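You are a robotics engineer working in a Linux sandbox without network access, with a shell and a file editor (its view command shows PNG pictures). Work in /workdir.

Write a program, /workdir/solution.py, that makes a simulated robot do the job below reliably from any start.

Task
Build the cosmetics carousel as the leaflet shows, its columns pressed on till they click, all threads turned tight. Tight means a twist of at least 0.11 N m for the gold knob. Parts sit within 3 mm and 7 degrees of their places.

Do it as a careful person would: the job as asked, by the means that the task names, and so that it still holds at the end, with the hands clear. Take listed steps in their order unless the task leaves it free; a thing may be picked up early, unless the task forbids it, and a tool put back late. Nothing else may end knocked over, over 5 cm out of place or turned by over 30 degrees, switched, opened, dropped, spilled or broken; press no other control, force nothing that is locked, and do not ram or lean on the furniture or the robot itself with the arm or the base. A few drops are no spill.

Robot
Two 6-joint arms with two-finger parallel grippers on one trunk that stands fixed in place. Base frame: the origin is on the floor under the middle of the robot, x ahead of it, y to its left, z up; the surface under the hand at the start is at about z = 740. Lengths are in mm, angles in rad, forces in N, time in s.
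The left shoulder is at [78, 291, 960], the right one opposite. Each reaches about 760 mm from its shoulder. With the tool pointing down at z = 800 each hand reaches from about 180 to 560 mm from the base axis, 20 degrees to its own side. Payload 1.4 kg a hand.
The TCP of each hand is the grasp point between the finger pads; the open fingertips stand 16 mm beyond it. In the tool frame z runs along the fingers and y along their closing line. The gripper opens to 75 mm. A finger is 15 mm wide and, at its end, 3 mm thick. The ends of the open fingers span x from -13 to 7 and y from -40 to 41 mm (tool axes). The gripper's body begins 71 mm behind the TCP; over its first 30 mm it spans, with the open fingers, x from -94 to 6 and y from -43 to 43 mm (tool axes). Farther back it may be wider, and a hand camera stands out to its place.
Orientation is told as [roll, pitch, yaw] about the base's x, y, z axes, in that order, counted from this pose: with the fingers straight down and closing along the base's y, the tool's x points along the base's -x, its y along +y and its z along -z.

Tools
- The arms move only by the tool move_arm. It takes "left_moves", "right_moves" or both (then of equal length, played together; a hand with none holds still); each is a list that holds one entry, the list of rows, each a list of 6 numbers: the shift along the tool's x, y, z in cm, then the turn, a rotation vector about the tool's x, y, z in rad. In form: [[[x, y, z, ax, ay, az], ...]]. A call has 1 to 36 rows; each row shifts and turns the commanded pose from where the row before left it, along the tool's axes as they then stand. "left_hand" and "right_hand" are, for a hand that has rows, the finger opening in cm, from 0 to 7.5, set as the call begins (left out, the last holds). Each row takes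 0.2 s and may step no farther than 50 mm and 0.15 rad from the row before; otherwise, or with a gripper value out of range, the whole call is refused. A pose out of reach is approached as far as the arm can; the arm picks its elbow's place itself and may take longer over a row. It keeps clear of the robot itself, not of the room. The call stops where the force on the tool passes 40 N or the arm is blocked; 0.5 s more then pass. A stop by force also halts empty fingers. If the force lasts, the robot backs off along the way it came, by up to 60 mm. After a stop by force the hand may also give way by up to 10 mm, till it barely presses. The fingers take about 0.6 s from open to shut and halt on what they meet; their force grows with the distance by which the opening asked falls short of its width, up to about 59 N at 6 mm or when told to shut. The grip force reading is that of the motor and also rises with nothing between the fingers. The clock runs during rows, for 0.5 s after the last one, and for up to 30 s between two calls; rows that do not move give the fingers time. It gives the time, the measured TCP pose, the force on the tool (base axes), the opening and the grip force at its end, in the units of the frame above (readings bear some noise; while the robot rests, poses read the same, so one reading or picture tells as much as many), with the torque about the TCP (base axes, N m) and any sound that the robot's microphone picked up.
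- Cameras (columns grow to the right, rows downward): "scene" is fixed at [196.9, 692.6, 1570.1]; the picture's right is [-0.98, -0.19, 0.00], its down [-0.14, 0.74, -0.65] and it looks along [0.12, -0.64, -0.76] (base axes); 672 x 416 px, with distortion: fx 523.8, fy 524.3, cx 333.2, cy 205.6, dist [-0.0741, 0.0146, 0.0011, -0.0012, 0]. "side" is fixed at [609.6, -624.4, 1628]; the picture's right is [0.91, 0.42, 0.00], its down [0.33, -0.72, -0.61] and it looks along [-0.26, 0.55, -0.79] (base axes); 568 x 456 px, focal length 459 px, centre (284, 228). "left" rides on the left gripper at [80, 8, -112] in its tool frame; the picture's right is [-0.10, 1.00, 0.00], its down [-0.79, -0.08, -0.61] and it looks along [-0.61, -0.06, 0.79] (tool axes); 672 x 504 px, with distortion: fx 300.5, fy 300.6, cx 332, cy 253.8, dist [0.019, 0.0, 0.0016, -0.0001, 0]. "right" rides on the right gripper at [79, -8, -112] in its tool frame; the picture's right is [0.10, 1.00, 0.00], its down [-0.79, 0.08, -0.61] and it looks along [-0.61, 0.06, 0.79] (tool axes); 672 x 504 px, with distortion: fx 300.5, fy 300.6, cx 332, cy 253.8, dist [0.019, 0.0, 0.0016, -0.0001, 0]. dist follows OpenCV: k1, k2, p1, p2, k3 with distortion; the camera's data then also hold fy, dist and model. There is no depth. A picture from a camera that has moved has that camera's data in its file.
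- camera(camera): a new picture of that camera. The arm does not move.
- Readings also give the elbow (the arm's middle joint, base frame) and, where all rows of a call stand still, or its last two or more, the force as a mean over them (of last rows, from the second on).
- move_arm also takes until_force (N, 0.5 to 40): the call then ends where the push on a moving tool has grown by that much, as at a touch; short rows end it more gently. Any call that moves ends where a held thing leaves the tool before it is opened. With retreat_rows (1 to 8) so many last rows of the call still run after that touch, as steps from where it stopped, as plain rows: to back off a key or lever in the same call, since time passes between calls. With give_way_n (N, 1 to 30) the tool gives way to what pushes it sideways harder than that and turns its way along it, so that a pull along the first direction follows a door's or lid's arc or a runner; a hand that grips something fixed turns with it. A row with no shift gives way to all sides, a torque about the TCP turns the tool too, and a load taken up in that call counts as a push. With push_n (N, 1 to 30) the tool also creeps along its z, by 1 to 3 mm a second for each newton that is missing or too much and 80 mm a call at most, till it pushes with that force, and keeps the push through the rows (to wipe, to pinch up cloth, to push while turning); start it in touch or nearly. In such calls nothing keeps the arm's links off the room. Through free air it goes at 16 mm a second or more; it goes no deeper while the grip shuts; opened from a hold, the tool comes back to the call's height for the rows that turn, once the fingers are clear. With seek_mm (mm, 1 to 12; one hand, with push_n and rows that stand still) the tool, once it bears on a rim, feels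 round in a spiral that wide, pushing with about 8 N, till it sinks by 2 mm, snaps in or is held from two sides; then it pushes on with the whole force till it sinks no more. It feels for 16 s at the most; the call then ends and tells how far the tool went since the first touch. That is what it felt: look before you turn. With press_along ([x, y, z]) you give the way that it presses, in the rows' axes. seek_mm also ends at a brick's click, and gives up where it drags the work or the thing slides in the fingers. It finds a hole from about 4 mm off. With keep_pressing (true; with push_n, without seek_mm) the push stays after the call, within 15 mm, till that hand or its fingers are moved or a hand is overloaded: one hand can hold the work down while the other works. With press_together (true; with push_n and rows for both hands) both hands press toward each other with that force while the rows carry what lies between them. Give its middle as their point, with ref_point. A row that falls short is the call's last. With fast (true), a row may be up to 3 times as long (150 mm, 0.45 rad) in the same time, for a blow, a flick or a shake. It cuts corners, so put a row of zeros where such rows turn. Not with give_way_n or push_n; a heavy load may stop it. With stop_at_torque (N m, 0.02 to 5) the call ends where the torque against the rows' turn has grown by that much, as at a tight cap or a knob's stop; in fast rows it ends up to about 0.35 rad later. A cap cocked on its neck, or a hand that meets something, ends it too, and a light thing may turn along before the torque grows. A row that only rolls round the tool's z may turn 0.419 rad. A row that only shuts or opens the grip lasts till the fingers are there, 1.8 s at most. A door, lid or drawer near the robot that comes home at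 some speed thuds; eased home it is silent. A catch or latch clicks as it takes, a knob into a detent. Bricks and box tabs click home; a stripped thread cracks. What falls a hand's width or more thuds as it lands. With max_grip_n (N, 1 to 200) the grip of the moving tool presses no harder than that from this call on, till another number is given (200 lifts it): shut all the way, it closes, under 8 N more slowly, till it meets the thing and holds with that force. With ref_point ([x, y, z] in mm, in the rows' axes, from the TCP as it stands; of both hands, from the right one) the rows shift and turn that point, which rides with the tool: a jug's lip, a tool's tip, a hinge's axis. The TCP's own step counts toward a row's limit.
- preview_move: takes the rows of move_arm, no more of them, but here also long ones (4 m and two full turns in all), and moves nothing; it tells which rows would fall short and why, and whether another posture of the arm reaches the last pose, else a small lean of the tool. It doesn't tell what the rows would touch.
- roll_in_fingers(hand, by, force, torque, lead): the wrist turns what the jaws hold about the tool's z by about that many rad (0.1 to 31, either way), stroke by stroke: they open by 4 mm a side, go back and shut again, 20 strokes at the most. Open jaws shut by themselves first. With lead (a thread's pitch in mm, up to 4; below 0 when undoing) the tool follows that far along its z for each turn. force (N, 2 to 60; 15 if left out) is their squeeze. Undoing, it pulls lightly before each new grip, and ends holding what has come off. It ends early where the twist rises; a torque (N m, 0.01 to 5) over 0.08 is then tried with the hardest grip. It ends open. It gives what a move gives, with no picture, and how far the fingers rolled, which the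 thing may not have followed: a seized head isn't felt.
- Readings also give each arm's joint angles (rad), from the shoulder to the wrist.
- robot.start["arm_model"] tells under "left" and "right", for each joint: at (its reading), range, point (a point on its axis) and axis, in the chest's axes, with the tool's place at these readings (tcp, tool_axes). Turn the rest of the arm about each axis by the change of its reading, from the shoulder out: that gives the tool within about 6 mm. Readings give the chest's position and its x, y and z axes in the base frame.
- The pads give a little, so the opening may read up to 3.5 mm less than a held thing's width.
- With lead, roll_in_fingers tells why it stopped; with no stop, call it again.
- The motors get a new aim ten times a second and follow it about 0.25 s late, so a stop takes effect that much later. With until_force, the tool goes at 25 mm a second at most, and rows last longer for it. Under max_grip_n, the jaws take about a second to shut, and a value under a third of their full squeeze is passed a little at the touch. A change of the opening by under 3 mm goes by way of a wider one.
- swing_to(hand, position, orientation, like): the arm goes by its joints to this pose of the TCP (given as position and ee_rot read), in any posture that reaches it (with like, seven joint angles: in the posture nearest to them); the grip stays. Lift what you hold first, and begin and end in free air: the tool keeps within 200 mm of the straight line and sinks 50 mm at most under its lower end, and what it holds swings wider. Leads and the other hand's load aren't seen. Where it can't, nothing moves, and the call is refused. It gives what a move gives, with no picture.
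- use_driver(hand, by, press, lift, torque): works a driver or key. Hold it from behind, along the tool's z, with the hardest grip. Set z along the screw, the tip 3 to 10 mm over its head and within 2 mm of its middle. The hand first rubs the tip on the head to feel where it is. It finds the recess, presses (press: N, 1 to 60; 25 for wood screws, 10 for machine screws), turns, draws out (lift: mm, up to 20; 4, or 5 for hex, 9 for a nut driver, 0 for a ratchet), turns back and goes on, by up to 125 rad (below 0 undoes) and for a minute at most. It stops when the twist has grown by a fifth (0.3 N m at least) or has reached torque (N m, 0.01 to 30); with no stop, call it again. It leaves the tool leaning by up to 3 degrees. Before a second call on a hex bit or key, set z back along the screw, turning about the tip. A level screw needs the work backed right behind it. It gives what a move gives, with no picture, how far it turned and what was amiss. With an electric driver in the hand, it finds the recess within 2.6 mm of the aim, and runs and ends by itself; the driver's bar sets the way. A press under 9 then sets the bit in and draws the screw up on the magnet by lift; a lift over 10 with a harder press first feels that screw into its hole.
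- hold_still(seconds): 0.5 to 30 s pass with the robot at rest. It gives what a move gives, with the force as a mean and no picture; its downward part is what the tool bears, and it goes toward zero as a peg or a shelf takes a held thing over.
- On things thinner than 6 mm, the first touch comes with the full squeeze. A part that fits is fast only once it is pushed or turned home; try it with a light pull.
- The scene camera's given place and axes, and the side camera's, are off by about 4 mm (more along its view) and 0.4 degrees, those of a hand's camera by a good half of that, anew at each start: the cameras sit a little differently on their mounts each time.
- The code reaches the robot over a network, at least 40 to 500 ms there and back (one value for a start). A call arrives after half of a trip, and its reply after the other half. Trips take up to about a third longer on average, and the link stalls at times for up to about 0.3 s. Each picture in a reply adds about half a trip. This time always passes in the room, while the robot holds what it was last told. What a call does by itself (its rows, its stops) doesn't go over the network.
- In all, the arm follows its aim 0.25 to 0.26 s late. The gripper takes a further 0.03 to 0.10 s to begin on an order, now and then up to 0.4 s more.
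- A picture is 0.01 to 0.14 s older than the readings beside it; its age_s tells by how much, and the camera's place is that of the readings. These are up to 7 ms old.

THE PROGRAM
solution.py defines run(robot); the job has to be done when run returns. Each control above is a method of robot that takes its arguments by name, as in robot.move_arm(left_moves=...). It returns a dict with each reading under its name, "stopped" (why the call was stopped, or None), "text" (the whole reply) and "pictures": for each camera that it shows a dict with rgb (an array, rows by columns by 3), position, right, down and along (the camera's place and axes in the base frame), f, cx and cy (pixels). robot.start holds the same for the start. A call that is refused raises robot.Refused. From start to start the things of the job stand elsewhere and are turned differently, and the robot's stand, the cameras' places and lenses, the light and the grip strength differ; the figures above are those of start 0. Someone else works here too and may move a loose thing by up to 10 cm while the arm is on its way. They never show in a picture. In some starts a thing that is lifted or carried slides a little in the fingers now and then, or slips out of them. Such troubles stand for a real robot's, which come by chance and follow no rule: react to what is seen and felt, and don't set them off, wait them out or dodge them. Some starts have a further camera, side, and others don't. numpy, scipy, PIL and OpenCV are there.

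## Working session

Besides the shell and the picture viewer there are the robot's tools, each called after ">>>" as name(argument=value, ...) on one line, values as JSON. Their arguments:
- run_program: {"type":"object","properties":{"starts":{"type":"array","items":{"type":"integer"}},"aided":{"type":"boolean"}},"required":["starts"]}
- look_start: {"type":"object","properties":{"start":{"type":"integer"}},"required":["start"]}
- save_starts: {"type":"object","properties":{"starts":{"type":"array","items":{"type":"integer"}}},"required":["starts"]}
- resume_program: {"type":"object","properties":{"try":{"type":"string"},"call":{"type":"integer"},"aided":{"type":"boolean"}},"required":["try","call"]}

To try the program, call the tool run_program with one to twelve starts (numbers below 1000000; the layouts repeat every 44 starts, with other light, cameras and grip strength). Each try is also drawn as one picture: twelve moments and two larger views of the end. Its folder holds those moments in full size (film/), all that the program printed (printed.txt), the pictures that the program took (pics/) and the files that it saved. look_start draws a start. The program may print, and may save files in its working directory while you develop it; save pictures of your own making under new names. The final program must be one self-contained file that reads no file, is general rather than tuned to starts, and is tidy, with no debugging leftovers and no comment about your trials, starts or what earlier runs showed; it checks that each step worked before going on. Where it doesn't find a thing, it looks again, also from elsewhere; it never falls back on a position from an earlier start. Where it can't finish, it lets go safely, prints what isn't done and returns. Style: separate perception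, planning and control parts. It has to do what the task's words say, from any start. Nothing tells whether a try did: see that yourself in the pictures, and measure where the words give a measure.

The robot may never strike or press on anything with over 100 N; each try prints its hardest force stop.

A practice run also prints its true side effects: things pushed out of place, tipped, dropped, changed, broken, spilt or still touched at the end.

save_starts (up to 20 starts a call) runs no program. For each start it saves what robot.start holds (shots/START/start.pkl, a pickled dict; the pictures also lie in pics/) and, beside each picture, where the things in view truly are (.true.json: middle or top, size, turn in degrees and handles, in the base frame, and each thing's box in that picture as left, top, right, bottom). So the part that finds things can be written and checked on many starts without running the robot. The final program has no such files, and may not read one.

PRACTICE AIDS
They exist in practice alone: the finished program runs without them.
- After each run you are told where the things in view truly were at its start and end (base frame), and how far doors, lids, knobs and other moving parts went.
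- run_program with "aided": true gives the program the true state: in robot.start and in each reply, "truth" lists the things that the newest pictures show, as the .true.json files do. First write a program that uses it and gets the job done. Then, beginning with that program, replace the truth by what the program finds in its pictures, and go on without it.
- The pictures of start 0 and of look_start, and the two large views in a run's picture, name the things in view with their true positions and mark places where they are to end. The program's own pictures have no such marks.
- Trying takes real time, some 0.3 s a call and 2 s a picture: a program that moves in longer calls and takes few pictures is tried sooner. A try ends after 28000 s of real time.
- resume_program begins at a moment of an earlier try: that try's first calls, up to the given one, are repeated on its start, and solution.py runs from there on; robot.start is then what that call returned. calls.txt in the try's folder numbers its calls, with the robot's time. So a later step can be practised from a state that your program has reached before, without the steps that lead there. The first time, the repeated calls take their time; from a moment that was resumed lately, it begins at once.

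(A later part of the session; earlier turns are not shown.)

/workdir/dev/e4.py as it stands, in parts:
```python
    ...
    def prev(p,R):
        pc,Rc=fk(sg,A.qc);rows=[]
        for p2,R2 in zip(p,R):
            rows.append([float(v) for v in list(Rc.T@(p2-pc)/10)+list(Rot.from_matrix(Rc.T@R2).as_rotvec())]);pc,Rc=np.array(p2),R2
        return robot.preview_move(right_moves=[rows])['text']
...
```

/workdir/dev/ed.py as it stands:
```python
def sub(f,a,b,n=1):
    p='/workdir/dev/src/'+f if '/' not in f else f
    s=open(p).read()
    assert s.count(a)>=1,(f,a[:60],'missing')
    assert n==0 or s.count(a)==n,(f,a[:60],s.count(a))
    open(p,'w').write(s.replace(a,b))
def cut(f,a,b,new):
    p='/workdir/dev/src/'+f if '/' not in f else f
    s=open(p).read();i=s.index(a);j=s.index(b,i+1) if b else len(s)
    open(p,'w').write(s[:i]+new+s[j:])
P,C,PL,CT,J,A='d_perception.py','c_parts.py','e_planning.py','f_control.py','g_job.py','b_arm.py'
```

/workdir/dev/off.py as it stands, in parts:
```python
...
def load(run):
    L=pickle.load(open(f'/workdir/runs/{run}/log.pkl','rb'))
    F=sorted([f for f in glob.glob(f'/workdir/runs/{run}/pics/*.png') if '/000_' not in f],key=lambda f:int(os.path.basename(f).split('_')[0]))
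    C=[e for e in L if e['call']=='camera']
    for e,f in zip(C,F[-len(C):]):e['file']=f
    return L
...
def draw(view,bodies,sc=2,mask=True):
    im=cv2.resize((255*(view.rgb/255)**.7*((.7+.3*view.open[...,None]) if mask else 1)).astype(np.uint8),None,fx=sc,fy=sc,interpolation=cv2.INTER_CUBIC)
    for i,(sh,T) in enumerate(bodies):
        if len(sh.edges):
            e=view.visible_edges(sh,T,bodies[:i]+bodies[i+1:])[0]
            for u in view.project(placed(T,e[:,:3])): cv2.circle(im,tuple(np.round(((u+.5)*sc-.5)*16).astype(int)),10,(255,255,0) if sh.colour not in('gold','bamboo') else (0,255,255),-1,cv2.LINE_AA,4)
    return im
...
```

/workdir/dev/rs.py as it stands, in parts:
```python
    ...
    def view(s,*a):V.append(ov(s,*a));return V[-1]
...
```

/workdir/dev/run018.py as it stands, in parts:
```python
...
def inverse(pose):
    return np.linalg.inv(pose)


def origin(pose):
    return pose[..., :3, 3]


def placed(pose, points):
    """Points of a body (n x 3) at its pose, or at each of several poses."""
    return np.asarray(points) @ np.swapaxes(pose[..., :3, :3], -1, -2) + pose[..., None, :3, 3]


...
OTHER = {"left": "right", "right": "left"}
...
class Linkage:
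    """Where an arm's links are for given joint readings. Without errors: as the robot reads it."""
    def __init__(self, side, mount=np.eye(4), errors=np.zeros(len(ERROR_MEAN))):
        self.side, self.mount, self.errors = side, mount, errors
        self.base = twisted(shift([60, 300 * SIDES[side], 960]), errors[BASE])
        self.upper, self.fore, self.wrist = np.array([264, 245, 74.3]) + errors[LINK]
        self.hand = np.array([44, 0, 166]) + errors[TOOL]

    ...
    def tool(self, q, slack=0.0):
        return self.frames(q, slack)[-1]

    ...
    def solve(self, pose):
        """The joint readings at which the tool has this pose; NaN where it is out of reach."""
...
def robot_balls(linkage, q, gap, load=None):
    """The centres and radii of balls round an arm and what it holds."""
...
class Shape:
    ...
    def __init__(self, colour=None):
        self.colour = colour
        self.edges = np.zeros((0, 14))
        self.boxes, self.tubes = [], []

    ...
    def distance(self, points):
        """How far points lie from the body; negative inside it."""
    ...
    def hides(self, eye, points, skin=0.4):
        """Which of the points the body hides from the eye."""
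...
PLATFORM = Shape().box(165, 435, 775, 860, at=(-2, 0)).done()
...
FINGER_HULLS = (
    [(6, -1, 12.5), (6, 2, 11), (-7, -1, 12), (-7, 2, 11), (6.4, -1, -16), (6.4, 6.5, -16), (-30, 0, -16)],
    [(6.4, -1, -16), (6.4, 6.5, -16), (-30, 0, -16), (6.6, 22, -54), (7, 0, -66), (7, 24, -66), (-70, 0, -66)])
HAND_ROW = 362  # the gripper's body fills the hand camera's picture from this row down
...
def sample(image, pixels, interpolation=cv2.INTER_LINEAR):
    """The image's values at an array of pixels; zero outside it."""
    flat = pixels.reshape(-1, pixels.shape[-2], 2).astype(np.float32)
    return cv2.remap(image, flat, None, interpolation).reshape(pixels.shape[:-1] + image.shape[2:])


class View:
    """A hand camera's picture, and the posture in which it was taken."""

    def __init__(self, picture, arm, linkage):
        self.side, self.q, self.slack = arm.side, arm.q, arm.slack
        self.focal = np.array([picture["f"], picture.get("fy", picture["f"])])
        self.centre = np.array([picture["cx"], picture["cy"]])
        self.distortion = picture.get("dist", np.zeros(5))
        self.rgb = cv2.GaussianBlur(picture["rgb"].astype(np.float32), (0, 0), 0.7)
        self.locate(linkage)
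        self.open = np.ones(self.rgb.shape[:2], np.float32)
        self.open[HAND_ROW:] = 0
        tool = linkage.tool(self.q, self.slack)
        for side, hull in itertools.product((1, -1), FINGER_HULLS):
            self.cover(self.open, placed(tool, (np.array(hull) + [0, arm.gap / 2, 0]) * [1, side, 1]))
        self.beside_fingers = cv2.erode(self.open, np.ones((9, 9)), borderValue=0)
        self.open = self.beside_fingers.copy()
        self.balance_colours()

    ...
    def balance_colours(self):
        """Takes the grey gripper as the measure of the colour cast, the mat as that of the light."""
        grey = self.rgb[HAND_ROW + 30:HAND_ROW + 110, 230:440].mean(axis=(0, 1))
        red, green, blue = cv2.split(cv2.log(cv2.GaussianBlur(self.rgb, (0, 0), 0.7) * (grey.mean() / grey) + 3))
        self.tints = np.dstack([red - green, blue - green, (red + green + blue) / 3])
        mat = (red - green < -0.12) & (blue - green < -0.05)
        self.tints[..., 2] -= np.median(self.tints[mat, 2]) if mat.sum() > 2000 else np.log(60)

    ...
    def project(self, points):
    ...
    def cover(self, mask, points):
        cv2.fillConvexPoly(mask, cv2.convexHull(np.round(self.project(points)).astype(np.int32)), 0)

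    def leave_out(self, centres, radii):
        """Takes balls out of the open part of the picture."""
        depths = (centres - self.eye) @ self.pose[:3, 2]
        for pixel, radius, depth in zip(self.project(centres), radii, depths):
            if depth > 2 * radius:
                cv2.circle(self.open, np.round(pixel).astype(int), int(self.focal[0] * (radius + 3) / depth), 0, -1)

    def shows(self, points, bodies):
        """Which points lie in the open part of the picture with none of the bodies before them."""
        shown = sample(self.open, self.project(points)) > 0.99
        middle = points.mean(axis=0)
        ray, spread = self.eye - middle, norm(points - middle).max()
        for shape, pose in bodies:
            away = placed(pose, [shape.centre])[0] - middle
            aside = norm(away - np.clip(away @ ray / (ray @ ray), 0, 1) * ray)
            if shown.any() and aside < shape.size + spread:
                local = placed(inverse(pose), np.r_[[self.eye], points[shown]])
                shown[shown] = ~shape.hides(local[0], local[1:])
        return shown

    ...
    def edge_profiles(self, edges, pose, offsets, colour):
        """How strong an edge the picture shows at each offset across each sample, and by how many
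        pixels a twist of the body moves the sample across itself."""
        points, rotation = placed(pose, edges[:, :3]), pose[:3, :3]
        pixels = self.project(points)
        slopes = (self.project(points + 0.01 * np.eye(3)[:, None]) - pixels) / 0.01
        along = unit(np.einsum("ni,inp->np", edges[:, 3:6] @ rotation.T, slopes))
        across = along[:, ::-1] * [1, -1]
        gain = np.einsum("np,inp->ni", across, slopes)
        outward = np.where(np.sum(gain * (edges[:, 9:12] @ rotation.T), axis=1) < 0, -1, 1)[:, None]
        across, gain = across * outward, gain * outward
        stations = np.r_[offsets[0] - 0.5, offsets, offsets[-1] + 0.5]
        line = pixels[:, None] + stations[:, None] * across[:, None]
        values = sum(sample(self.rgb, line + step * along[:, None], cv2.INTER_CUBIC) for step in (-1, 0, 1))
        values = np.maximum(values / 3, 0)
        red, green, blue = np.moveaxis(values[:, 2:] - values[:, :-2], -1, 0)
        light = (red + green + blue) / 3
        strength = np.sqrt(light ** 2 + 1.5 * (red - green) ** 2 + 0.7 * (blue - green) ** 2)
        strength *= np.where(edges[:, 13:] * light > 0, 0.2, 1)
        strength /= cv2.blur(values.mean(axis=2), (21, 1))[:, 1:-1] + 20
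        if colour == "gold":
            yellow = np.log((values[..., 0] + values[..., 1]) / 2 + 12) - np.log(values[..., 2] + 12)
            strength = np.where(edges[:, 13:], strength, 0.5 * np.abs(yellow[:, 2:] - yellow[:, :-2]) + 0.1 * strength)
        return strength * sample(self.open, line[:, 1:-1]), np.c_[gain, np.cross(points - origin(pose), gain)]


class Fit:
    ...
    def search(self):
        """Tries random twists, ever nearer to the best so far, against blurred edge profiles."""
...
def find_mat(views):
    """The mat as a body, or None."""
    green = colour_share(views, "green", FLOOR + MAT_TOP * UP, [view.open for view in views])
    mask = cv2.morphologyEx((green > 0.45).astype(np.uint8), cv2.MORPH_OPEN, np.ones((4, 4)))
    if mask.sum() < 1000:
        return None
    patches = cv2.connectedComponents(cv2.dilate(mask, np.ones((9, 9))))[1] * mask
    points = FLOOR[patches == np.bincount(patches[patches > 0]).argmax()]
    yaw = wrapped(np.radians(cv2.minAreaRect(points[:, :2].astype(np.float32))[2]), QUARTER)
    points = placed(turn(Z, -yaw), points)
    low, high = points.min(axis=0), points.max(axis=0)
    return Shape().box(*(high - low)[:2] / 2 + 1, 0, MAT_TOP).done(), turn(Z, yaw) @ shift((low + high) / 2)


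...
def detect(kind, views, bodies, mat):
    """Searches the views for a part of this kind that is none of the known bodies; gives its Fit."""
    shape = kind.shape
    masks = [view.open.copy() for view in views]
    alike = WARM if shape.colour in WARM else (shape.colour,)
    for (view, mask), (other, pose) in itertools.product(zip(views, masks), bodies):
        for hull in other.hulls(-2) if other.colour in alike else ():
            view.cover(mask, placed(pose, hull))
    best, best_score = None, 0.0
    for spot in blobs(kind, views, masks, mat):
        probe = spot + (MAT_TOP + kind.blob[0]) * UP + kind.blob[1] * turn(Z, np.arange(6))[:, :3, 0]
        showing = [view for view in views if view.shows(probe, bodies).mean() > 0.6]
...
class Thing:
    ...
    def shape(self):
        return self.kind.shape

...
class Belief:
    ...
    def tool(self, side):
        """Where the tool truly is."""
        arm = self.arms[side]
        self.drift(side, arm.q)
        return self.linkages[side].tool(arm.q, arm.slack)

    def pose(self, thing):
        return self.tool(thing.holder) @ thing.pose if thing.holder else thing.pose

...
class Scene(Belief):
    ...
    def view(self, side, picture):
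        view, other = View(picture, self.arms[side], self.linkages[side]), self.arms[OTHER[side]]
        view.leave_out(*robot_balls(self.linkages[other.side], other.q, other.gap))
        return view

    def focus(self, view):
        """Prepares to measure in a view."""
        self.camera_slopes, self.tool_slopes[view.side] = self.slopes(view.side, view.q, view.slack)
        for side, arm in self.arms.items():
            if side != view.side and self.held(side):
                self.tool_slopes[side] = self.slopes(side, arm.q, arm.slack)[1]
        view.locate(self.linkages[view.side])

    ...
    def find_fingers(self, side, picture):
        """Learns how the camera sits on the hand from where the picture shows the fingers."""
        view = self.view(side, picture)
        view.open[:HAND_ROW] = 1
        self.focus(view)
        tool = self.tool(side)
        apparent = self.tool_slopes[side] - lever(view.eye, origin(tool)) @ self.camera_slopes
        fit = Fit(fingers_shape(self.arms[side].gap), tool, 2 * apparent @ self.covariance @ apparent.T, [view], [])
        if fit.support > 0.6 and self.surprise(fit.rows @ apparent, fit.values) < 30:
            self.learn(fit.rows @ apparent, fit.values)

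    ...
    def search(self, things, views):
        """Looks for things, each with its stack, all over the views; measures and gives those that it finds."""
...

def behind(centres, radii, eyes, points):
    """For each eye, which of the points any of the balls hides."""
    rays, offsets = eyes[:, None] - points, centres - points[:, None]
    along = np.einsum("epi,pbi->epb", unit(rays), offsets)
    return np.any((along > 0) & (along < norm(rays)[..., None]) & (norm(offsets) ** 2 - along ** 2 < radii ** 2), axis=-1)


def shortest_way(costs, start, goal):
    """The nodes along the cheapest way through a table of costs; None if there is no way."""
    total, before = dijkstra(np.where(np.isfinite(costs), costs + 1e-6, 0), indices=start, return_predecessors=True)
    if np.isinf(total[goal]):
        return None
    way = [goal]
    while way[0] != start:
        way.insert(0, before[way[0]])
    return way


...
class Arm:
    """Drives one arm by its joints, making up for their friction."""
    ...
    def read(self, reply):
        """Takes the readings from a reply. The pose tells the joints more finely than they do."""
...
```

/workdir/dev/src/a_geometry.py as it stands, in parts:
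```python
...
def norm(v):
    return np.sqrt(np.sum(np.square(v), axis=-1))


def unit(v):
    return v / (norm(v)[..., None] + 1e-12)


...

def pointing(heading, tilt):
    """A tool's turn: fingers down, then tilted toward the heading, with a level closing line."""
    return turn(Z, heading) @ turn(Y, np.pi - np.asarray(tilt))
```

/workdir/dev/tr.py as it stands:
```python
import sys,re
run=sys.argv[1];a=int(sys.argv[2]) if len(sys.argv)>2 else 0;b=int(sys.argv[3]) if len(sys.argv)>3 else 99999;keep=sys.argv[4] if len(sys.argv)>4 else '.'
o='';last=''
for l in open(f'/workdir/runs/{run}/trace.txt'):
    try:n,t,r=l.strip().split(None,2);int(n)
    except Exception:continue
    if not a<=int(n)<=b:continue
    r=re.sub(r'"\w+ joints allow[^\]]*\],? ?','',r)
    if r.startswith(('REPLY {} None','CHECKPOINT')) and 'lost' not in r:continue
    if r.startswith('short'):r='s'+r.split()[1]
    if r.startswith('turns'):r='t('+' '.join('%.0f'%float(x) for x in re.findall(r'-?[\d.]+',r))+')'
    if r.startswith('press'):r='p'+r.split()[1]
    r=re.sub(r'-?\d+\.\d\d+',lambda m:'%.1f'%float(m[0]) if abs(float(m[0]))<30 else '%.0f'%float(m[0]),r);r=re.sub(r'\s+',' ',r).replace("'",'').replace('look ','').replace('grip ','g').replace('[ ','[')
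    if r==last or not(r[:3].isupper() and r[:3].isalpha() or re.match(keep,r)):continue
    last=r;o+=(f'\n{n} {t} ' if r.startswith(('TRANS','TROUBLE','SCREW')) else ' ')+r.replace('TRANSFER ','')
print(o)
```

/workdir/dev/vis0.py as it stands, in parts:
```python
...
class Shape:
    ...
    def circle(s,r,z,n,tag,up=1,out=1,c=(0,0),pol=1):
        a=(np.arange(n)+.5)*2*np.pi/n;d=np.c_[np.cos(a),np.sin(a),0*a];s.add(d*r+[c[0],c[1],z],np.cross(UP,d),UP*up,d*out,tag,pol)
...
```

```bash
cd /workdir; cat > /tmp/t.py <<'E'
exec(open('/workdir/dev/off.py').read())
import re
L,R=Linkage('left'),Linkage('right')
for roll,tilt,h,tw,q,poses,text in pickle.load(open('/workdir/runs/020_start0/prev.pkl','rb')):
    m=re.search(r'\(row (\d+): ([^;]*); short by ([\d.]+)',text)
    if m and 'other' not in m[2]:continue
    k=int(m[1]) if m else 30
    a,ra=robot_balls(L,q,3);b,rb=robot_balls(R,R.solve(poses[k]),44);d=cdist(a,b)-ra[:,None]-rb;i,j=np.unravel_index(np.nan_to_num(d,nan=999).argmin(),d.shape)
    print(round(roll),tilt,h,tw,'row',k if m else '-',m and m[3],'head z',80-3*(k-1),'gap %.0f'%d[i,j],placed(inverse(L.tool(q)),[a[i]]).round()[0],placed(inverse(poses[k]),[b[j]]).round()[0])
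E
python /tmp/t.py; cat /tmp/rs.txt
```

```text
2 0.35 -0.5 0 row - None head z -7 gap 14 [-32.  28. -86.] [  85.    8. -119.]
2 0.35 -0.5 30 row - None head z -7 gap 7 [ -44.   62. -166.] [  85.    8. -119.]
2 0.35 0.0 0 row - None head z -7 gap 4 [ 5.  4. 14.] [  2.  27. -16.]
2 0.35 0.0 30 row - None head z -7 gap 1 [ 4. -5. -2.] [ 4. 25. -2.]
2 0.35 0.5 0 row - None head z -7 gap 1 [-5.  4. 14.] [  2.  26. -16.]
2 0.35 0.5 30 row - None head z -7 gap -0 [ 4. -5. -2.] [-7. 26. -2.]
2 0.35 1.0 0 row - None head z -7 gap 2 [ 5.  4. 14.] [-17.  26.  -2.]
2 0.35 1.0 30 row - None head z -7 gap -4 [-17.  -5.  -2.] [ 4. 26. -2.]
2 0.35 1.5 0 row - None head z -7 gap 3 [-5.  4. 14.] [-17.  26.  -2.]
2 0.35 1.5 30 row - None head z -7 gap -2 [-17.  -5.  -2.] [-7. 26. -2.]
2 0.8 -0.5 0 row - None head z -7 gap -26 [ -44.   -0. -122.] [  85.    8. -119.]
2 0.8 -0.5 30 row 2 3.0 head z 77 gap -6 [ -44.   62. -166.] [  85.    8. -119.]
2 0.8 0.0 0 row - None head z -7 gap -5 [-87.  14. -78.] [  85.    8. -119.]
2 0.8 0.0 30 row - None head z -7 gap -10 [-79.  28. -86.] [  85.    8. -119.]
2 0.8 0.5 0 row - None head z -7 gap 1 [-5.  4. 14.] [  2.  26. -16.]
2 0.8 0.5 30 row - None head z -7 gap -3 [-13.   6. -16.] [  2.  27. -16.]
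2 0.8 1.0 0 row - None head z -7 gap 4 [-5.  4. 14.] [-17.  25.  -2.]
2 0.8 1.0 30 row - None head z -7 gap -3 [-17.  -5.  -2.] [ 4. 25. -2.]
2 0.8 1.5 0 row - None head z -7 gap 8 [-5. -5. 14.] [-11.  25.   7.]
2 0.8 1.5 30 row - None head z -7 gap -3 [-17.   5.  -2.] [-17.  25.  -2.]
-2 0.35 -0.5 0 row - None head z -7 gap 16 [-6. -4. 14.] [  2.  27. -16.]
-2 0.35 -0.5 30 row - None head z -7 gap -1 [-17.  -5.  -2.] [  2.  27. -16.]
-2 0.35 0.0 0 row - None head z -7 gap 2 [-6. -4. 14.] [  2.  27. -16.]
-2 0.35 0.0 30 row - None head z -7 gap -2 [-17.   5.  -2.] [-7. 25. -2.]
-2 0.35 0.5 0 row - None head z -7 gap -0 [ 4. -4. 14.] [  2.  26. -16.]
-2 0.35 0.5 30 row - None head z -7 gap -4 [-17.  -5.  -2.] [-17.  26.  -2.]
-2 0.35 1.0 0 row - None head z -7 gap 0 [-6. -4. 14.] [-17.  26.  -2.]
-2 0.35 1.0 30 row - None head z -7 gap -0 [ 3.  5. -2.] [-7. 26. -2.]
-2 0.35 1.5 0 row - None head z -7 gap 2 [ 4. -4. 14.] [-17.  26.  -2.]
-2 0.35 1.5 30 row - None head z -7 gap 2 [ 3. -5. -2.] [-17.  26.  -2.]
-2 0.8 -0.5 0 row - None head z -7 gap -3 [  50.   -0. -120.] [  85.    8. -119.]
-2 0.8 -0.5 30 row - None head z -7 gap -17 [  50.   -0. -120.] [  85.   -8. -119.]
-2 0.8 0.0 0 row - None head z -7 gap -4 [-6. -4. 14.] [  2.  27. -16.]
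-2 0.8 0.0 30 row - None head z -7 gap -8 [  85.   -8. -119.] [  85.    8. -119.]
-2 0.8 0.5 0 row - None head z -7 gap -0 [ 4. -4. 14.] [  2.  26. -16.]
-2 0.8 0.5 30 row - None head z -7 gap -3 [-17.   5.  -2.] [-11.  25.   7.]
-2 0.8 1.0 0 row - None head z -7 gap 2 [ 4. -4. 14.] [-17.  25.  -2.]
-2 0.8 1.0 30 row - None head z -7 gap -0 [  2.  -6. -16.] [-17.  25.  -2.]
-2 0.8 1.5 0 row - None head z -7 gap 6 [ 4.  4. 14.] [-11.  25.   7.]
-2 0.8 1.5 30 row - None head z -7 gap 2 [ 3.  5. -2.] [-11.  25.   7.]
```

```bash
cd /workdir; for r in 11 26 29 41 15 28 34; do python dev/tr.py 018_start132$r 560 | grep -o "KNOB [0-9.]*\|TOR -\?[0-9]*\|pop\|snap" | sed 's/TOR //;s/KNOB /|K/' | tr '\n' ' '; echo; done; cat /tmp/rs.txt; cat dev/tg.py
```

```text
1 |K2.0 3 |K4.0 1 |K6.0 2 |K8.0 -1 |K10.0 0 |K12.0 1 |K14.0 3 |K16.0 4 |K18.0 3 |K20.0 0 |K22.0 3 |K24.0 2 |K26.0 2 |K28.0 -1 |K30.0 4 |K31.4 1 |K33.4 1 |K35.4 2 5 2 4 0 5 0 3 |K37.4 -3 4 pop pop -1 snap snap 9 pop 12 snap pop 17 snap 17 |K38.7 
5 |K1.8 4 |K3.6 4 |K5.4 2 |K7.2 4 |K9.0 1 |K10.8 4 |K12.6 2 |K14.4 -2 |K16.2 1 |K18.0 7 |K19.8 1 |K21.6 7 |K23.4 1 |K25.2 2 |K27.0 6 |K28.8 10 |K30.6 -1 |K32.4 1 |K34.2 8 |K35.4 5 1 2 0 4 -1 4 3 |K37.2 2 3 1 5 pop 11 snap 20 21 |K38.7 
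snap -2 |K1.8 -1 |K3.6 5 |K5.4 2 |K7.2 5 |K9.0 1 |K10.8 1 |K12.6 4 |K14.4 4 |K16.2 6 |K18.0 2 |K19.8 0 |K21.6 5 |K23.4 -2 |K25.2 -1 |K27.0 2 |K28.8 2 |K30.6 6 |K32.4 6 |K34.2 1 |K35.4 5 3 6 4 3 1 2 1 2 |K37.2 1 -1 pop pop 4 snap 10 pop 13 snap snap pop 18 snap 19 pop |K38.7 snap 
3 |K1.8 3 |K3.6 4 |K5.4 9 |K7.2 1 |K9.0 5 |K10.8 1 |K12.6 0 |K14.4 2 |K16.2 4 |K18.0 2 |K19.8 2 |K21.6 1 |K23.4 -1 |K25.2 4 |K27.0 3 |K28.8 1 |K30.6 2 |K31.4 -1 |K32.2 -1 4 0 2 6 4 2 |K34.0 -2 2 3 2 3 1 3 7 5 |K35.8 -3 -1 4 -1 2 3 5 3 |K37.6 2 pop 4 8 pop 16 snap snap 15 24 pop pop 23 |K38.9 snap snap 
|K4.0 3 |K6.0 -1 |K8.0 1 |K10.0 0 |K12.0 2 |K14.0 1 |K16.0 0 |K18.0 -1 |K20.0 1 |K22.0 0 |K24.0 3 |K26.0 4 |K28.0 5 |K30.0 -1 |K32.0 2 |K34.0 5 |K35.5 5 3 8 4 3 0 1 |K37.5 5 7 15 pop 16 22 snap 29 pop |K38.6 snap 
-1 |K2.2 1 |K4.4 4 |K6.6 0 |K8.8 -1 |K11.0 5 |K13.2 2 |K15.4 3 |K17.6 1 |K19.8 3 |K22.0 3 |K24.2 4 |K26.4 2 |K28.6 4 |K30.8 3 |K33.0 -3 |K35.2 0 2 1 3 1 4 -1 5 6 |K37.4 1 6 4 9 19 17 pop pop snap |K38.5 snap 
1 |K2.1 4 |K4.2 5 |K6.3 -1 |K8.4 6 |K10.5 5 |K12.6 0 |K14.7 2 |K16.8 0 |K18.9 4 |K21.0 1 |K23.1 2 |K25.2 3 |K27.3 0 |K29.4 0 |K31.5 4 |K33.6 2 |K35.4 3 2 4 6 2 5 -1 -3 -1 4 |K37.4 3 7 pop 6 snap pop 13 snap 16 pop 17 pop 29 pop snap snap |K38.7 snap 
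exec(open('/workdir/dev/off.py').read())
run=sys.argv[1];a,b=map(int,sys.argv[2:4]);L=load(run)
for e in L[a:b]:
    o=e['out']
    if 'left_position' not in o:continue
    f=lambda k,d=1,m=1:' '.join(f'{m*x:.{d}f}' for x in o[k])
    print(e['n'],e['call'][:2],e.get('side',' ')[0],*[f"|{f(s+'_position')} y{o[s+'_ee_rot'][2]:.2f} F {f(s+'_ft_force')} T {f(s+'_wrist_torque',0,100)}" for s in SIDES],o.get('heard') or '')
```

```bash
cd /workdir; cat > /tmp/e.py <<'E'
exec(open('/workdir/dev/ed.py').read())
G='a_geometry.py'
# other arm hides only what lies behind it
cut(PL,"def behind(","def shortest_way","")
sub(G,"def pointing(",'''def behind(centres, radii, eyes, points):
    """For each eye, which of the points any of the balls hides."""
    rays, offsets = eyes[:, None] - points, centres - points[:, None]
    along = np.einsum("epi,pbi->epb", unit(rays), offsets)
    between = (along > 0) & (along < norm(rays)[..., None])
    return np.any(between & (norm(offsets) ** 2 - along ** 2 < radii ** 2), axis=-1)


def pointing(''')
sub(P,"def __init__(self, picture, arm, linkage):","def __init__(self, picture, arm, linkage, other_arm):")
sub(P,'''    """A hand camera's picture, and the posture in which it was taken."""''','''    """A hand camera's picture, the posture in which it was taken, and the balls round the other arm."""''')
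cut(P,"        self.open = np.ones(self.rgb.shape[:2], np.float32)","        self.balance_colours()",'''        mask = np.ones(self.rgb.shape[:2], np.float32)
        mask[HAND_ROW:] = 0
        tool = linkage.tool(self.q, self.slack)
        for side, hull in itertools.product((1, -1), FINGER_HULLS):
            self.cover(mask, placed(tool, (np.array(hull) + [0, arm.gap / 2, 0]) * [1, side, 1]))
        self.beside_fingers = cv2.erode(mask, np.ones((9, 9)), borderValue=0)
        self.balls = other_arm[0], other_arm[1] + 2
        self.beside_robot = self.blot(self.beside_fingers.copy(), *self.balls)
''')
cut(P,"    def leave_out(","        middle = points.mean(axis=0)\n        ray,",'''    def blot(self, mask, centres, radii):
        depths = (centres - self.eye) @ self.pose[:3, 2]
        for pixel, radius, depth in zip(self.project(centres), radii, depths):
            if depth > 2 * radius:
                cv2.circle(mask, np.round(pixel).astype(int), int(self.focal[0] * radius / depth), 0, -1)
        return mask

    def shows(self, points, bodies):
        """Which points lie in the picture with neither the robot nor any of the bodies before them."""
        shown = sample(self.beside_fingers, self.project(points)) > 0.99
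        shown &= ~behind(*self.balls, self.eye[None], points)[0]
''')
sub(P,"strength * sample(self.open,","strength * sample(self.beside_fingers,")
sub(P,"[view.open for view in views]","[view.beside_robot for view in views]")
sub(P,"view.open.copy()","view.beside_robot.copy()")
sub(P,"view.open[:HAND_ROW] = 1","view.beside_fingers[:HAND_ROW] = 1")
cut(P,"        view, other = View(picture","    def focus(",'''        other = self.arms[OTHER[side]]
        balls = robot_balls(self.linkages[other.side], other.q, other.gap)
        return View(picture, self.arms[side], self.linkages[side], balls)

''')
E
python /tmp/e.py; grep -n "\.open\b" dev/src/*.py dev/{off,sh,rs,zoom,dv,kn}.py | cut -c1-80; sed -i 's/view\.open\[/view.beside_robot[/; s/v\.open\[/v.beside_robot[/' dev/off.py dev/rs.py; cat /tmp/rs.txt; python dev/tr.py 018_start13225 | cut -c1-420 | head -60
```

```text
dev/off.py:14:    return dict(e['out']['pictures'][side],rgb=np.array(Image.open
dev/off.py:16:    im=cv2.resize((255*(view.rgb/255)**.7*((.7+.3*view.open[...,No
dev/rs.py:15:        if 0<u[0]<672 and 0<u[1]<362 and v.open[u[1],u[0]]:ims.appe
 CHECKPOINT survey lost:
30 61s gr15 [353. -181. 748.] r 58 tilt 8 r f0:83/72 t(2 -6 -4 1) g(0, 200) 55.6 r f0:79/76 gr15*:81/79 r f0:78/61 gr15*:74/77 t(19 -1 -6 4) t(19 -1 -1 2) low 1.6 -1.7 s0.2 p4 g(73.6,) 73.6 r f0:64/91 OK [-0.5 -0.5 0.1 -0.0 -0.0 -0.1]
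52 135s lt1 [442. 218. 748.] l 14 tilt 15 l f0:91/27 t(-1 -9 -2 -1) g(0, 200) 13.0 l f0:99/23 lt1*:86/76 l f0:81/63 lt1*:91/76 l f0!:0/0 lt1*:89/76 t(14 -0 1 0) low 2.8 -3.7 s0.6 p8 g(31.0,) 31.1 l f0!:0/0 OK [-0.1 -0.1 0.5 -0.0 0.1 -0.0]
76 182s td8 [220. 24. 752.] r 4 tilt 0 r lt1:81/45 t(-0 -0 -6 -4) g(0, 200) 3.3 r lt1:81/47 td8*:70/44 l lt1:74/51 td8*:88/75 ACROSS True [-0.6 -0.3 0.4 0.4 -0.5 0.3] l lt1:73/52 td8*:90/75 r lt1:83/62 td8*:82/51 t(19 2 8 -2) t(18 -0 1 -2) l lt1:71/51 td8*:83/85 r lt1:84/61 td8*:95/51 t(18 1 -0 -4) t(18 1 1 0) low -0.2 l lt1:62/43 td8*:87/48 r lt1:80/57 td8*:76/39 s1.7 p4 g(17.3,) 17.1 l lt1!:72/44 r lt1:78/74 OK [-0
110 239s td7 [220. 58. 751.] r 4 tilt 0 r lt1:84/51 t(0 0 -3 0) g(0, 200) 3.0 r lt1:82/55 td7*:83/44 l lt1:70/88 td7*:83/83 ACROSS True [0.3 -0.1 0.3 0.1 0.4 0.0] l lt1:70/88 td7*:85/81 r lt1:85/55 td7*:84/51 t(21 0 1 10) t(20 0 1 -0) low -0.3 l lt1:70/84 td7*:84/56 r lt1:82/49 td7*:82/40 s1.4 p4 g(17.0,) 17.1 l lt1:73/83 r lt1:85/67 OK [0.4 -0.3 0.2 -0.2 -0.3 -0.1]
137 284s td6 [220. 92. 751.] l 4 tilt 7 l lt1:84/43 t(2 3 -4 -2) g(0, 200) 2.9 l lt1:84/49 td6*:93/30 r lt1:65/53 td6*:87/76 ACROSS True [-0.9 -0.1 -0.3 -0.0 0.1 0.1] r lt1:63/53 td6*:87/77 l lt1:87/60 td6*:93/51 t(17 3 -7 -5) t(17 2 3 -1) r lt1:66/54 td6*:89/84 l lt1:88/57 td6*:96/51 t(17 0 -0 -2) low 1.3 -1.4 r lt1:54/40 td6*:91/51 l lt1:90/52 td6*:91/38 s1.6 p4 g(16.9,) 17.3 r lt1!:61/45 l lt1:81/63 OK [-2.3 0.6 1
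171 343s td5 [220. 126. 752.] r 4 tilt 7 r lt1:79/47 t(-1 4 6 3) g(0, 200) 3.1 r lt1:76/47 td5*:82/27 l lt1:74/63 td5*:93/83 ACROSS True [-0.1 -0.1 0.6 0.2 -0.4 -0.1] l lt1:74/63 td5*:94/83 r lt1:75/57 td5*:79/51 t(15 5 5 -0) t(16 -0 -1 -2) low 1.9 -2.9 l lt1:77/55 td5*:93/59 r lt1:71/56 td5*:81/39 s0.6 p4 g(17.1,) 17.2 l lt1:77/56 r lt1:72/59 OK [-1.2 -0.6 0.4 -0.4 1.2 0.1]
204 401s lc16 [557. -117. 740.] r 22 tilt 22 r lt1!:0/0 t(-2 7 5 2) g(0, 200) 20.9 r lt1!:0/0 lc16*:88/56 r lt1:69/46 lc16*:80/56 t(17 1 1 4) low 1.7 -1.2 REPLY {heard: snap} None s1.1 p8 g(38.9,) 39.1 r lt1:64/51 OK [0.2 -0.3 -0. -0.3 1.4 -0.3]
225 437s mt2 [475. -330. 748.] r 14 tilt 7 r lc16!:0/0 t(-0 -1 6 4) g(0, 200) 13.1 r mt2*:89/76 lc16!:0/0 r mt2*:90/77 lc16:86/83 r mt2*:88/77 lc16!:0/0 t(15 5 5 4) t(15 1 2 5) low 0.7 s1.5 p8 g(31.1,) 31.0 r lc16!:0/0 OK [-0.0 0.2 1.0 0.3 -0.6 -0.0]
247 479s ld13 [218. -84. 752.] r 4 tilt 15 r mt2!:0/0
250 486s TROUBLE the low divider is not where it was r mt2:65/65
255 499s ld13 [218. -84. 752.] l 4 tilt 15 l mt2!:0/0
258 507s TROUBLE the low divider is not where it was r mt2!:0/0
263 519s ld13 [218. -84. 752.] l 4 tilt 8 l mt2!:87/21 REPLY {left hand out of reach, approached as far as the arm can: "row 6 (row 6: the arm would meet the robots body; short by 9.0 mm and 0.0 rad)"} None
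269 533s TROUBLE the left arm stopped: out of reach
272 546s ld13 [218. -84. 752.] r 4 tilt 15 r mt2!:0/0
275 551s TROUBLE the low divider is not where it was r mt2:67/65
280 566s ld13 [218. -84. 752.] l 4 tilt 15 l mt2!:0/0
283 573s TROUBLE the low divider is not where it was r mt2!:0/0
288 586s ld13 [218. -84. 752.] l 4 tilt 7 l mt2!:90/21 REPLY {left hand out of reach, approached as far as the arm can: "row 6 (row 6: the arm would meet the robots body; short by 9.0 mm and 0.0 rad)"} None
294 600s TROUBLE the left arm stopped: out of reach
297 615s ld13 [218. -84. 752.] r 4 tilt 15 r mt2!:0/0
300 620s TROUBLE the low divider is not where it was
300 620s TROUBLE the low divider is not in its place
```

```bash
cd /workdir; python dev/sh.py 018_start13225 78 249 257 265 274 282; cat > /tmp/t.py <<'E'
exec(open('/workdir/dev/sh.py').read())
for run,n in (('018_start13225',267),('018_start13225',292)):
    L=load(run)
    for e in L[n-1:n+2]:
        print(e['n'],e['call'],[v for k,v in e['out'].items() if 'reach' in k])
        if 'aims' in e:
            lk=Linkage(e['side']);c,r=robot_balls(lk,e['aims'],17);d=PLATFORM.distance(c)-r
            for a,cc,dd in zip(e['aims'],c,d):print('  ',dd.min().round(),cc[dd.argmin()].round(),r[dd.argmin()],origin(lk.tool(a)).round(),lk.tool(a)[:3,0])
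E
python /tmp/t.py; cat /tmp/rs.txt
```

```text
266 move_arm []
   27.0 [195. -69. 863.] 4.5 [201. -82. 848.] [-0.97 -0.02 -0.25]
   31.0 [197. -71. 862.] 3.5 [202. -83. 861.] [-0.97 -0.02 -0.25]
   37.0 [201. -72. 874.] 3.0 [202. -83. 889.] [-0.97 -0.02 -0.25]
   54.0 [200. -69. 903.] 3.0 [201. -81. 918.] [-0.97 -0.02 -0.25]
   63.0 [200. -68. 915.] 3.0 [201. -79. 929.] [-0.97 -0.02 -0.25]
   41.0 [198. -85. 886.] 3.0 [199. -74. 901.] [-0.97 -0.   -0.23]
   40.0 [197. -85. 886.] 3.0 [199. -74. 901.] [-0.97  0.01 -0.23]
   39.0 [197. -83. 885.] 3.0 [198. -73. 900.] [-0.97  0.04 -0.23]
   38.0 [196. -82. 884.] 3.0 [198. -71. 899.] [-0.97  0.08 -0.22]
   36.0 [195. -79. 883.] 3.0 [197. -69. 898.] [-0.97  0.12 -0.21]
   34.0 [194. -77. 882.] 3.0 [197. -67. 897.] [-0.96  0.18 -0.2 ]
   33.0 [192. -73. 880.] 3.0 [197. -64. 896.] [-0.95  0.25 -0.19]
   31.0 [191. -70. 879.] 3.0 [196. -61. 894.] [-0.93  0.32 -0.17]
   29.0 [190. -66. 877.] 3.0 [196. -58. 893.] [-0.91  0.4  -0.15]
   28.0 [190. -61. 875.] 3.0 [197. -54. 891.] [-0.87  0.48 -0.13]
   27.0 [190. -57. 874.] 3.0 [198. -50. 889.] [-0.82  0.56 -0.11]
   27.0 [190. -52. 872.] 3.0 [199. -47. 887.] [-0.76  0.65 -0.08]
   27.0 [191. -47. 870.] 3.0 [201. -43. 885.] [-0.68  0.73 -0.06]
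   28.0 [193. -43. 868.] 3.0 [203. -40. 883.] [-0.6   0.8  -0.03]
   29.0 [195. -38. 866.] 3.0 [206. -37. 881.] [-0.5   0.87 -0.01]
   32.0 [198. -34. 863.] 3.0 [209. -35. 878.] [-0.38  0.92  0.01]
   35.0 [201. -31. 861.] 3.0 [212. -33. 876.] [-0.26  0.96  0.03]
   39.0 [205. -28. 858.] 3.0 [216. -32. 873.] [-0.14  0.99  0.04]
   42.0 [208. -49. 870.] 3.5 [220. -32. 870.] [-0.01  1.    0.05]
   44.0 [209. -47. 867.] 3.5 [223. -32. 867.] [0.12 0.99 0.05]
   44.0 [208. -57. 878.] 4.5 [227. -33. 863.] [0.25 0.97 0.05]
   44.0 [209. -56. 875.] 4.5 [231. -35. 860.] [0.37 0.93 0.04]
   43.0 [201. -65. 894.] 8.0 [234. -37. 856.] [0.48 0.88 0.03]
   42.0 [202. -63. 891.] 8.0 [236. -40. 853.] [0.58 0.81 0.01]
   40.0 [202. -62. 888.] 8.0 [239. -43. 849.] [ 0.67  0.74 -0.  ]
   39.0 [203. -61. 886.] 8.0 [240. -46. 846.] [ 0.75  0.66 -0.02]
   39.0 [203. -60. 883.] 8.0 [242. -50. 842.] [ 0.81  0.58 -0.04]
   38.0 [204. -60. 881.] 8.0 [242. -53. 839.] [ 0.87  0.5  -0.06]
   38.0 [205. -59. 878.] 8.0 [243. -57. 836.] [ 0.91  0.42 -0.08]
   37.0 [205. -59. 876.] 8.0 [243. -60. 834.] [ 0.94  0.34 -0.09]
   37.0 [193. -60. 898.] 12.0 [243. -63. 831.] [ 0.96  0.27 -0.11]
   36.0 [194. -59. 897.] 12.0 [242. -66. 829.] [ 0.97  0.21 -0.12]
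   35.0 [194. -58. 895.] 12.0 [242. -68. 828.] [ 0.98  0.15 -0.13]
   35.0 [195. -58. 894.] 12.0 [241. -70. 826.] [ 0.98  0.1  -0.14]
   34.0 [195. -57. 893.] 12.0 [241. -72. 825.] [ 0.99  0.07 -0.15]
   34.0 [197. -98. 891.] 12.0 [240. -73. 824.] [ 0.99  0.04 -0.15]
   33.0 [197. -97. 891.] 12.0 [240. -73. 824.] [ 0.99  0.03 -0.15]
   33.0 [196. -97. 890.] 12.0 [240. -74. 824.] [ 0.99  0.02 -0.16]
   33.0 [196. -97. 890.] 12.0 [240. -74. 824.] [ 0.99  0.02 -0.16]
   40.0 [207. -62. 880.] 8.0 [241. -77. 837.] [ 0.99  0.02 -0.13]
267 camera []
268 move_arm ["row 6 (row 6: the arm would meet the robot's body; short by 9.0 mm and 0.0 rad)"]
291 move_arm []
   27.0 [194. -70. 864.] 4.5 [200. -83. 849.] [-0.97 -0.02 -0.26]
   31.0 [197. -72. 863.] 3.5 [201. -84. 863.] [-0.97 -0.02 -0.26]
   38.0 [200. -73. 876.] 3.0 [201. -84. 891.] [-0.97 -0.02 -0.26]
   55.0 [200. -70. 905.] 3.0 [201. -81. 919.] [-0.97 -0.02 -0.26]
   64.0 [199. -68. 916.] 3.0 [200. -79. 931.] [-0.97 -0.02 -0.26]
   42.0 [198. -86. 888.] 3.0 [199. -75. 903.] [-0.97 -0.   -0.24]
   41.0 [197. -85. 887.] 3.0 [199. -75. 902.] [-0.97  0.01 -0.24]
   40.0 [197. -84. 887.] 3.0 [198. -73. 902.] [-0.97  0.04 -0.23]
   39.0 [196. -82. 886.] 3.0 [198. -72. 901.] [-0.97  0.08 -0.22]
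   37.0 [195. -80. 885.] 3.0 [197. -70. 900.] [-0.97  0.13 -0.22]
   35.0 [194. -77. 883.] 3.0 [197. -67. 899.] [-0.96  0.18 -0.2 ]
   34.0 [192. -74. 882.] 3.0 [197. -65. 897.] [-0.95  0.25 -0.19]
   32.0 [191. -70. 880.] 3.0 [196. -62. 896.] [-0.93  0.32 -0.18]
   30.0 [191. -66. 878.] 3.0 [196. -58. 894.] [-0.9   0.4  -0.16]
   29.0 [190. -62. 877.] 3.0 [197. -55. 892.] [-0.87  0.48 -0.14]
   28.0 [190. -57. 875.] 3.0 [198. -51. 890.] [-0.82  0.57 -0.11]
   27.0 [190. -53. 873.] 3.0 [199. -47. 888.] [-0.76  0.65 -0.09]
   27.0 [191. -48. 871.] 3.0 [201. -44. 886.] [-0.68  0.73 -0.06]
   28.0 [193. -43. 869.] 3.0 [203. -41. 884.] [-0.59  0.8  -0.04]
   30.0 [195. -39. 867.] 3.0 [206. -38. 882.] [-0.49  0.87 -0.02]
   32.0 [198. -35. 864.] 3.0 [209. -35. 879.] [-0.38  0.92  0.  ]
   35.0 [201. -32. 862.] 3.0 [212. -34. 877.] [-0.26  0.96  0.02]
   39.0 [205. -29. 859.] 3.0 [216. -32. 874.] [-0.14  0.99  0.03]
   43.0 [209. -28. 863.] 3.0 [220. -32. 871.] [-0.01  1.    0.04]
   44.0 [210. -48. 868.] 3.5 [224. -32. 867.] [0.12 0.99 0.05]
   44.0 [208. -57. 879.] 4.5 [228. -33. 864.] [0.25 0.97 0.04]
   44.0 [209. -56. 876.] 4.5 [231. -35. 860.] [0.37 0.93 0.04]
   44.0 [202. -65. 894.] 8.0 [234. -37. 857.] [0.48 0.88 0.03]
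   42.0 [202. -64. 892.] 8.0 [237. -40. 853.] [0.58 0.81 0.01]
   41.0 [203. -62. 889.] 8.0 [239. -43. 850.] [ 0.67  0.74 -0.  ]
   40.0 [203. -61. 886.] 8.0 [241. -46. 846.] [ 0.75  0.66 -0.02]
   39.0 [204. -60. 883.] 8.0 [242. -50. 843.] [ 0.81  0.58 -0.04]
   38.0 [204. -60. 881.] 8.0 [243. -53. 840.] [ 0.87  0.5  -0.06]
   38.0 [205. -59. 879.] 8.0 [243. -57. 837.] [ 0.91  0.42 -0.08]
   38.0 [206. -59. 877.] 8.0 [243. -60. 834.] [ 0.94  0.34 -0.09]
   37.0 [193. -60. 898.] 12.0 [243. -63. 832.] [ 0.96  0.27 -0.11]
   36.0 [194. -59. 897.] 12.0 [243. -66. 830.] [ 0.97  0.21 -0.12]
   36.0 [195. -58. 895.] 12.0 [242. -68. 828.] [ 0.98  0.15 -0.13]
   35.0 [195. -57. 894.] 12.0 [242. -70. 826.] [ 0.98  0.1  -0.14]
   35.0 [196. -57. 893.] 12.0 [241. -72. 825.] [ 0.99  0.07 -0.14]
   34.0 [197. -98. 891.] 12.0 [241. -73. 825.] [ 0.99  0.04 -0.15]
   34.0 [197. -97. 891.] 12.0 [241. -73. 824.] [ 0.99  0.03 -0.15]
   34.0 [197. -97. 891.] 12.0 [241. -74. 824.] [ 0.99  0.02 -0.15]
   34.0 [197. -97. 891.] 12.0 [241. -74. 824.] [ 0.99  0.02 -0.15]
   41.0 [207. -62. 880.] 8.0 [241. -76. 837.] [ 0.99  0.02 -0.13]
292 camera []
293 move_arm ["row 6 (row 6: the arm would meet the robot's body; short by 9.0 mm and 0.0 rad)"]
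```

View /workdir/dev/m.png

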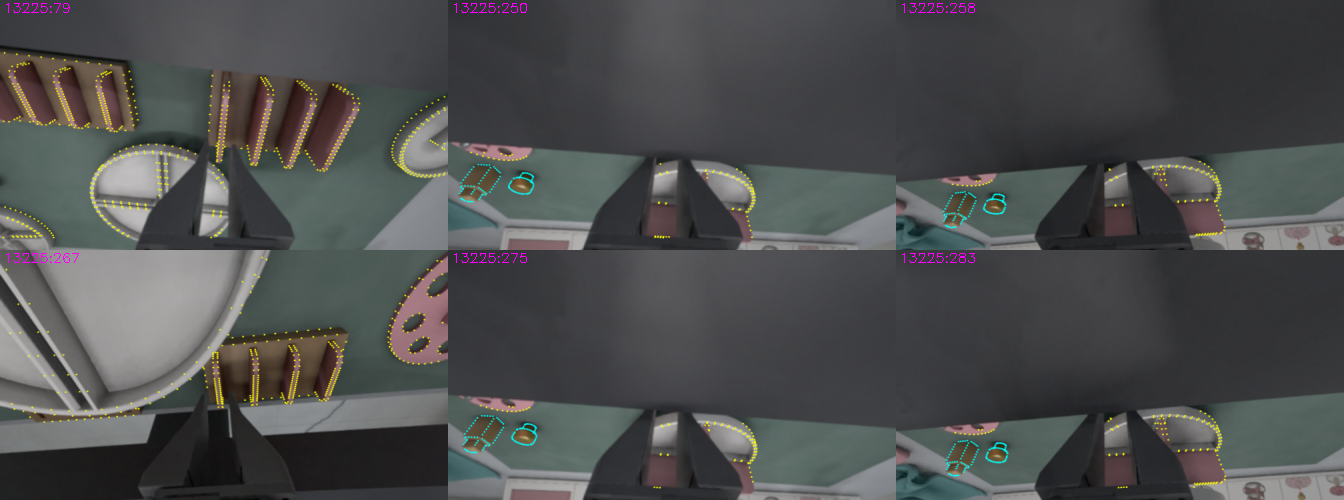

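```bash
cd /workdir; cat > /tmp/t.py <<'E'
exec(open('/workdir/dev/off.py').read())
c0,r0=robot_balls(Linkage('left'),np.zeros(6),20);loc=placed(inverse(Linkage('left').tool(np.zeros(6))),c0)
grp={'arm':r0>=40,'cam':(loc[:,0]>40)&(r0<40),'body':(r0==17)|(r0==9),'fin12':(r0==12)&(loc[:,0]<40),'fin8':r0==8,'tip':r0<5}
def g(side,q,gap):
    c,r=robot_balls(Linkage(side),q,gap);d=(PLATFORM.distance(c)-r).reshape(-1,len(r)).min(0);return np.array([d[m].min() for m in grp.values()])
print(list(grp))
for f in sorted(glob.glob('/workdir/runs/01[3-8]*/log.pkl')):
    L=pickle.load(open(f,'rb'));m=np.full(6,99.)
    for e in L:
        o=e['out'];bad=[(k,v) for k,v in o.items() if 'out of reach' in k]
        if bad and 'body' in bad[0][1]:
            s=bad[0][0].split()[0];a=Arm(types.SimpleNamespace(start=o),s,[]);print('  BAD',f[-19:-8],e['n'],g(s,a.q,a.gap).round(),o[s+'_position'],bad[0][1][-30:],bad[0][1][:20])
        elif 'aims' in e:m=np.minimum(m,g(e['side'],e['aims'],o[e['side']+'_finger_gap']))
    if (m<[5,5,25,20,20,20]).any():print(f[-19:-8],m.round())
E
python /tmp/t.py; cat /tmp/rs.txt
```

```text
['arm', 'cam', 'body', 'fin12', 'fin8', 'tip']
/013_start0 [53. -1. 17.  8. 14. 19.]
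013_start14 [53. -6. 24. 26. 27. 32.]
013_start33 [53. -2. 73. 75. 78. 65.]
  BAD 014_start14 74 [75. 56. 15.  1.  7. 15.] [208.0, -394.1, 803.2] hort by 10.0 mm and 0.052 rad) row 1 (row 1: the ar
014_start14 [53.  2. 14. -2.  6. 16.]
/014_start3 [53.  8. 15. 13. 22. 30.]
015_start44 [53.  1. 18. 10. 16. 21.]
015_start45 [53. -6. 43. 48. 59. 69.]
015_start51 [53. -2. 20. 25. 30. 29.]
015_start53 [53.  2. 34. 34. 34. 38.]
015_start65 [53. -6. 62. 63. 68. 73.]
6_start4418 [53. -2. 44. 52. 58. 65.]
6_start4438 [53. -0. 53. 87. 99. 99.]
  BAD 7_start8814 606 [73. 35. 21.  9. 13. 20.] [207.2, -401.4, 813.6] ; short by 4.0 mm and 0.0 rad) row 5 (row 5: the ar
  BAD 7_start8814 613 [72. 45. 33. 18. 12. 19.] [206.2, -401.5, 825.5] ; short by 8.0 mm and 0.0 rad) row 6 (row 6: the ar
7_start8814 [53.  0. 21.  9. 11.  9.]
7_start8816 [53. -5. 50. 53. 62. 72.]
7_start8823 [53.  5. 60. 63. 66. 56.]
_start13215 [53. -1. 90. 99. 99. 99.]
  BAD _start13225 268 [ 61. 143.  33.  24.  33.  46.] [238.1, -78.0, 814.6] ; short by 9.0 mm and 0.0 rad) row 6 (row 6: the ar
  BAD _start13225 293 [ 61. 142.  32.  23.  32.  44.] [236.9, -77.4, 814.2] ; short by 9.0 mm and 0.0 rad) row 6 (row 6: the ar
_start13225 [53. 15. 30. 16.  5.  9.]
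_start13227 [42.  4. 12. 47. 73. 77.]
_start13228 [53. -9. 49. 57. 64. 68.]
_start13234 [53. -3. 21. 22. 22. 27.]
_start13238 [48. -0. 63. 86. 99. 99.]
```

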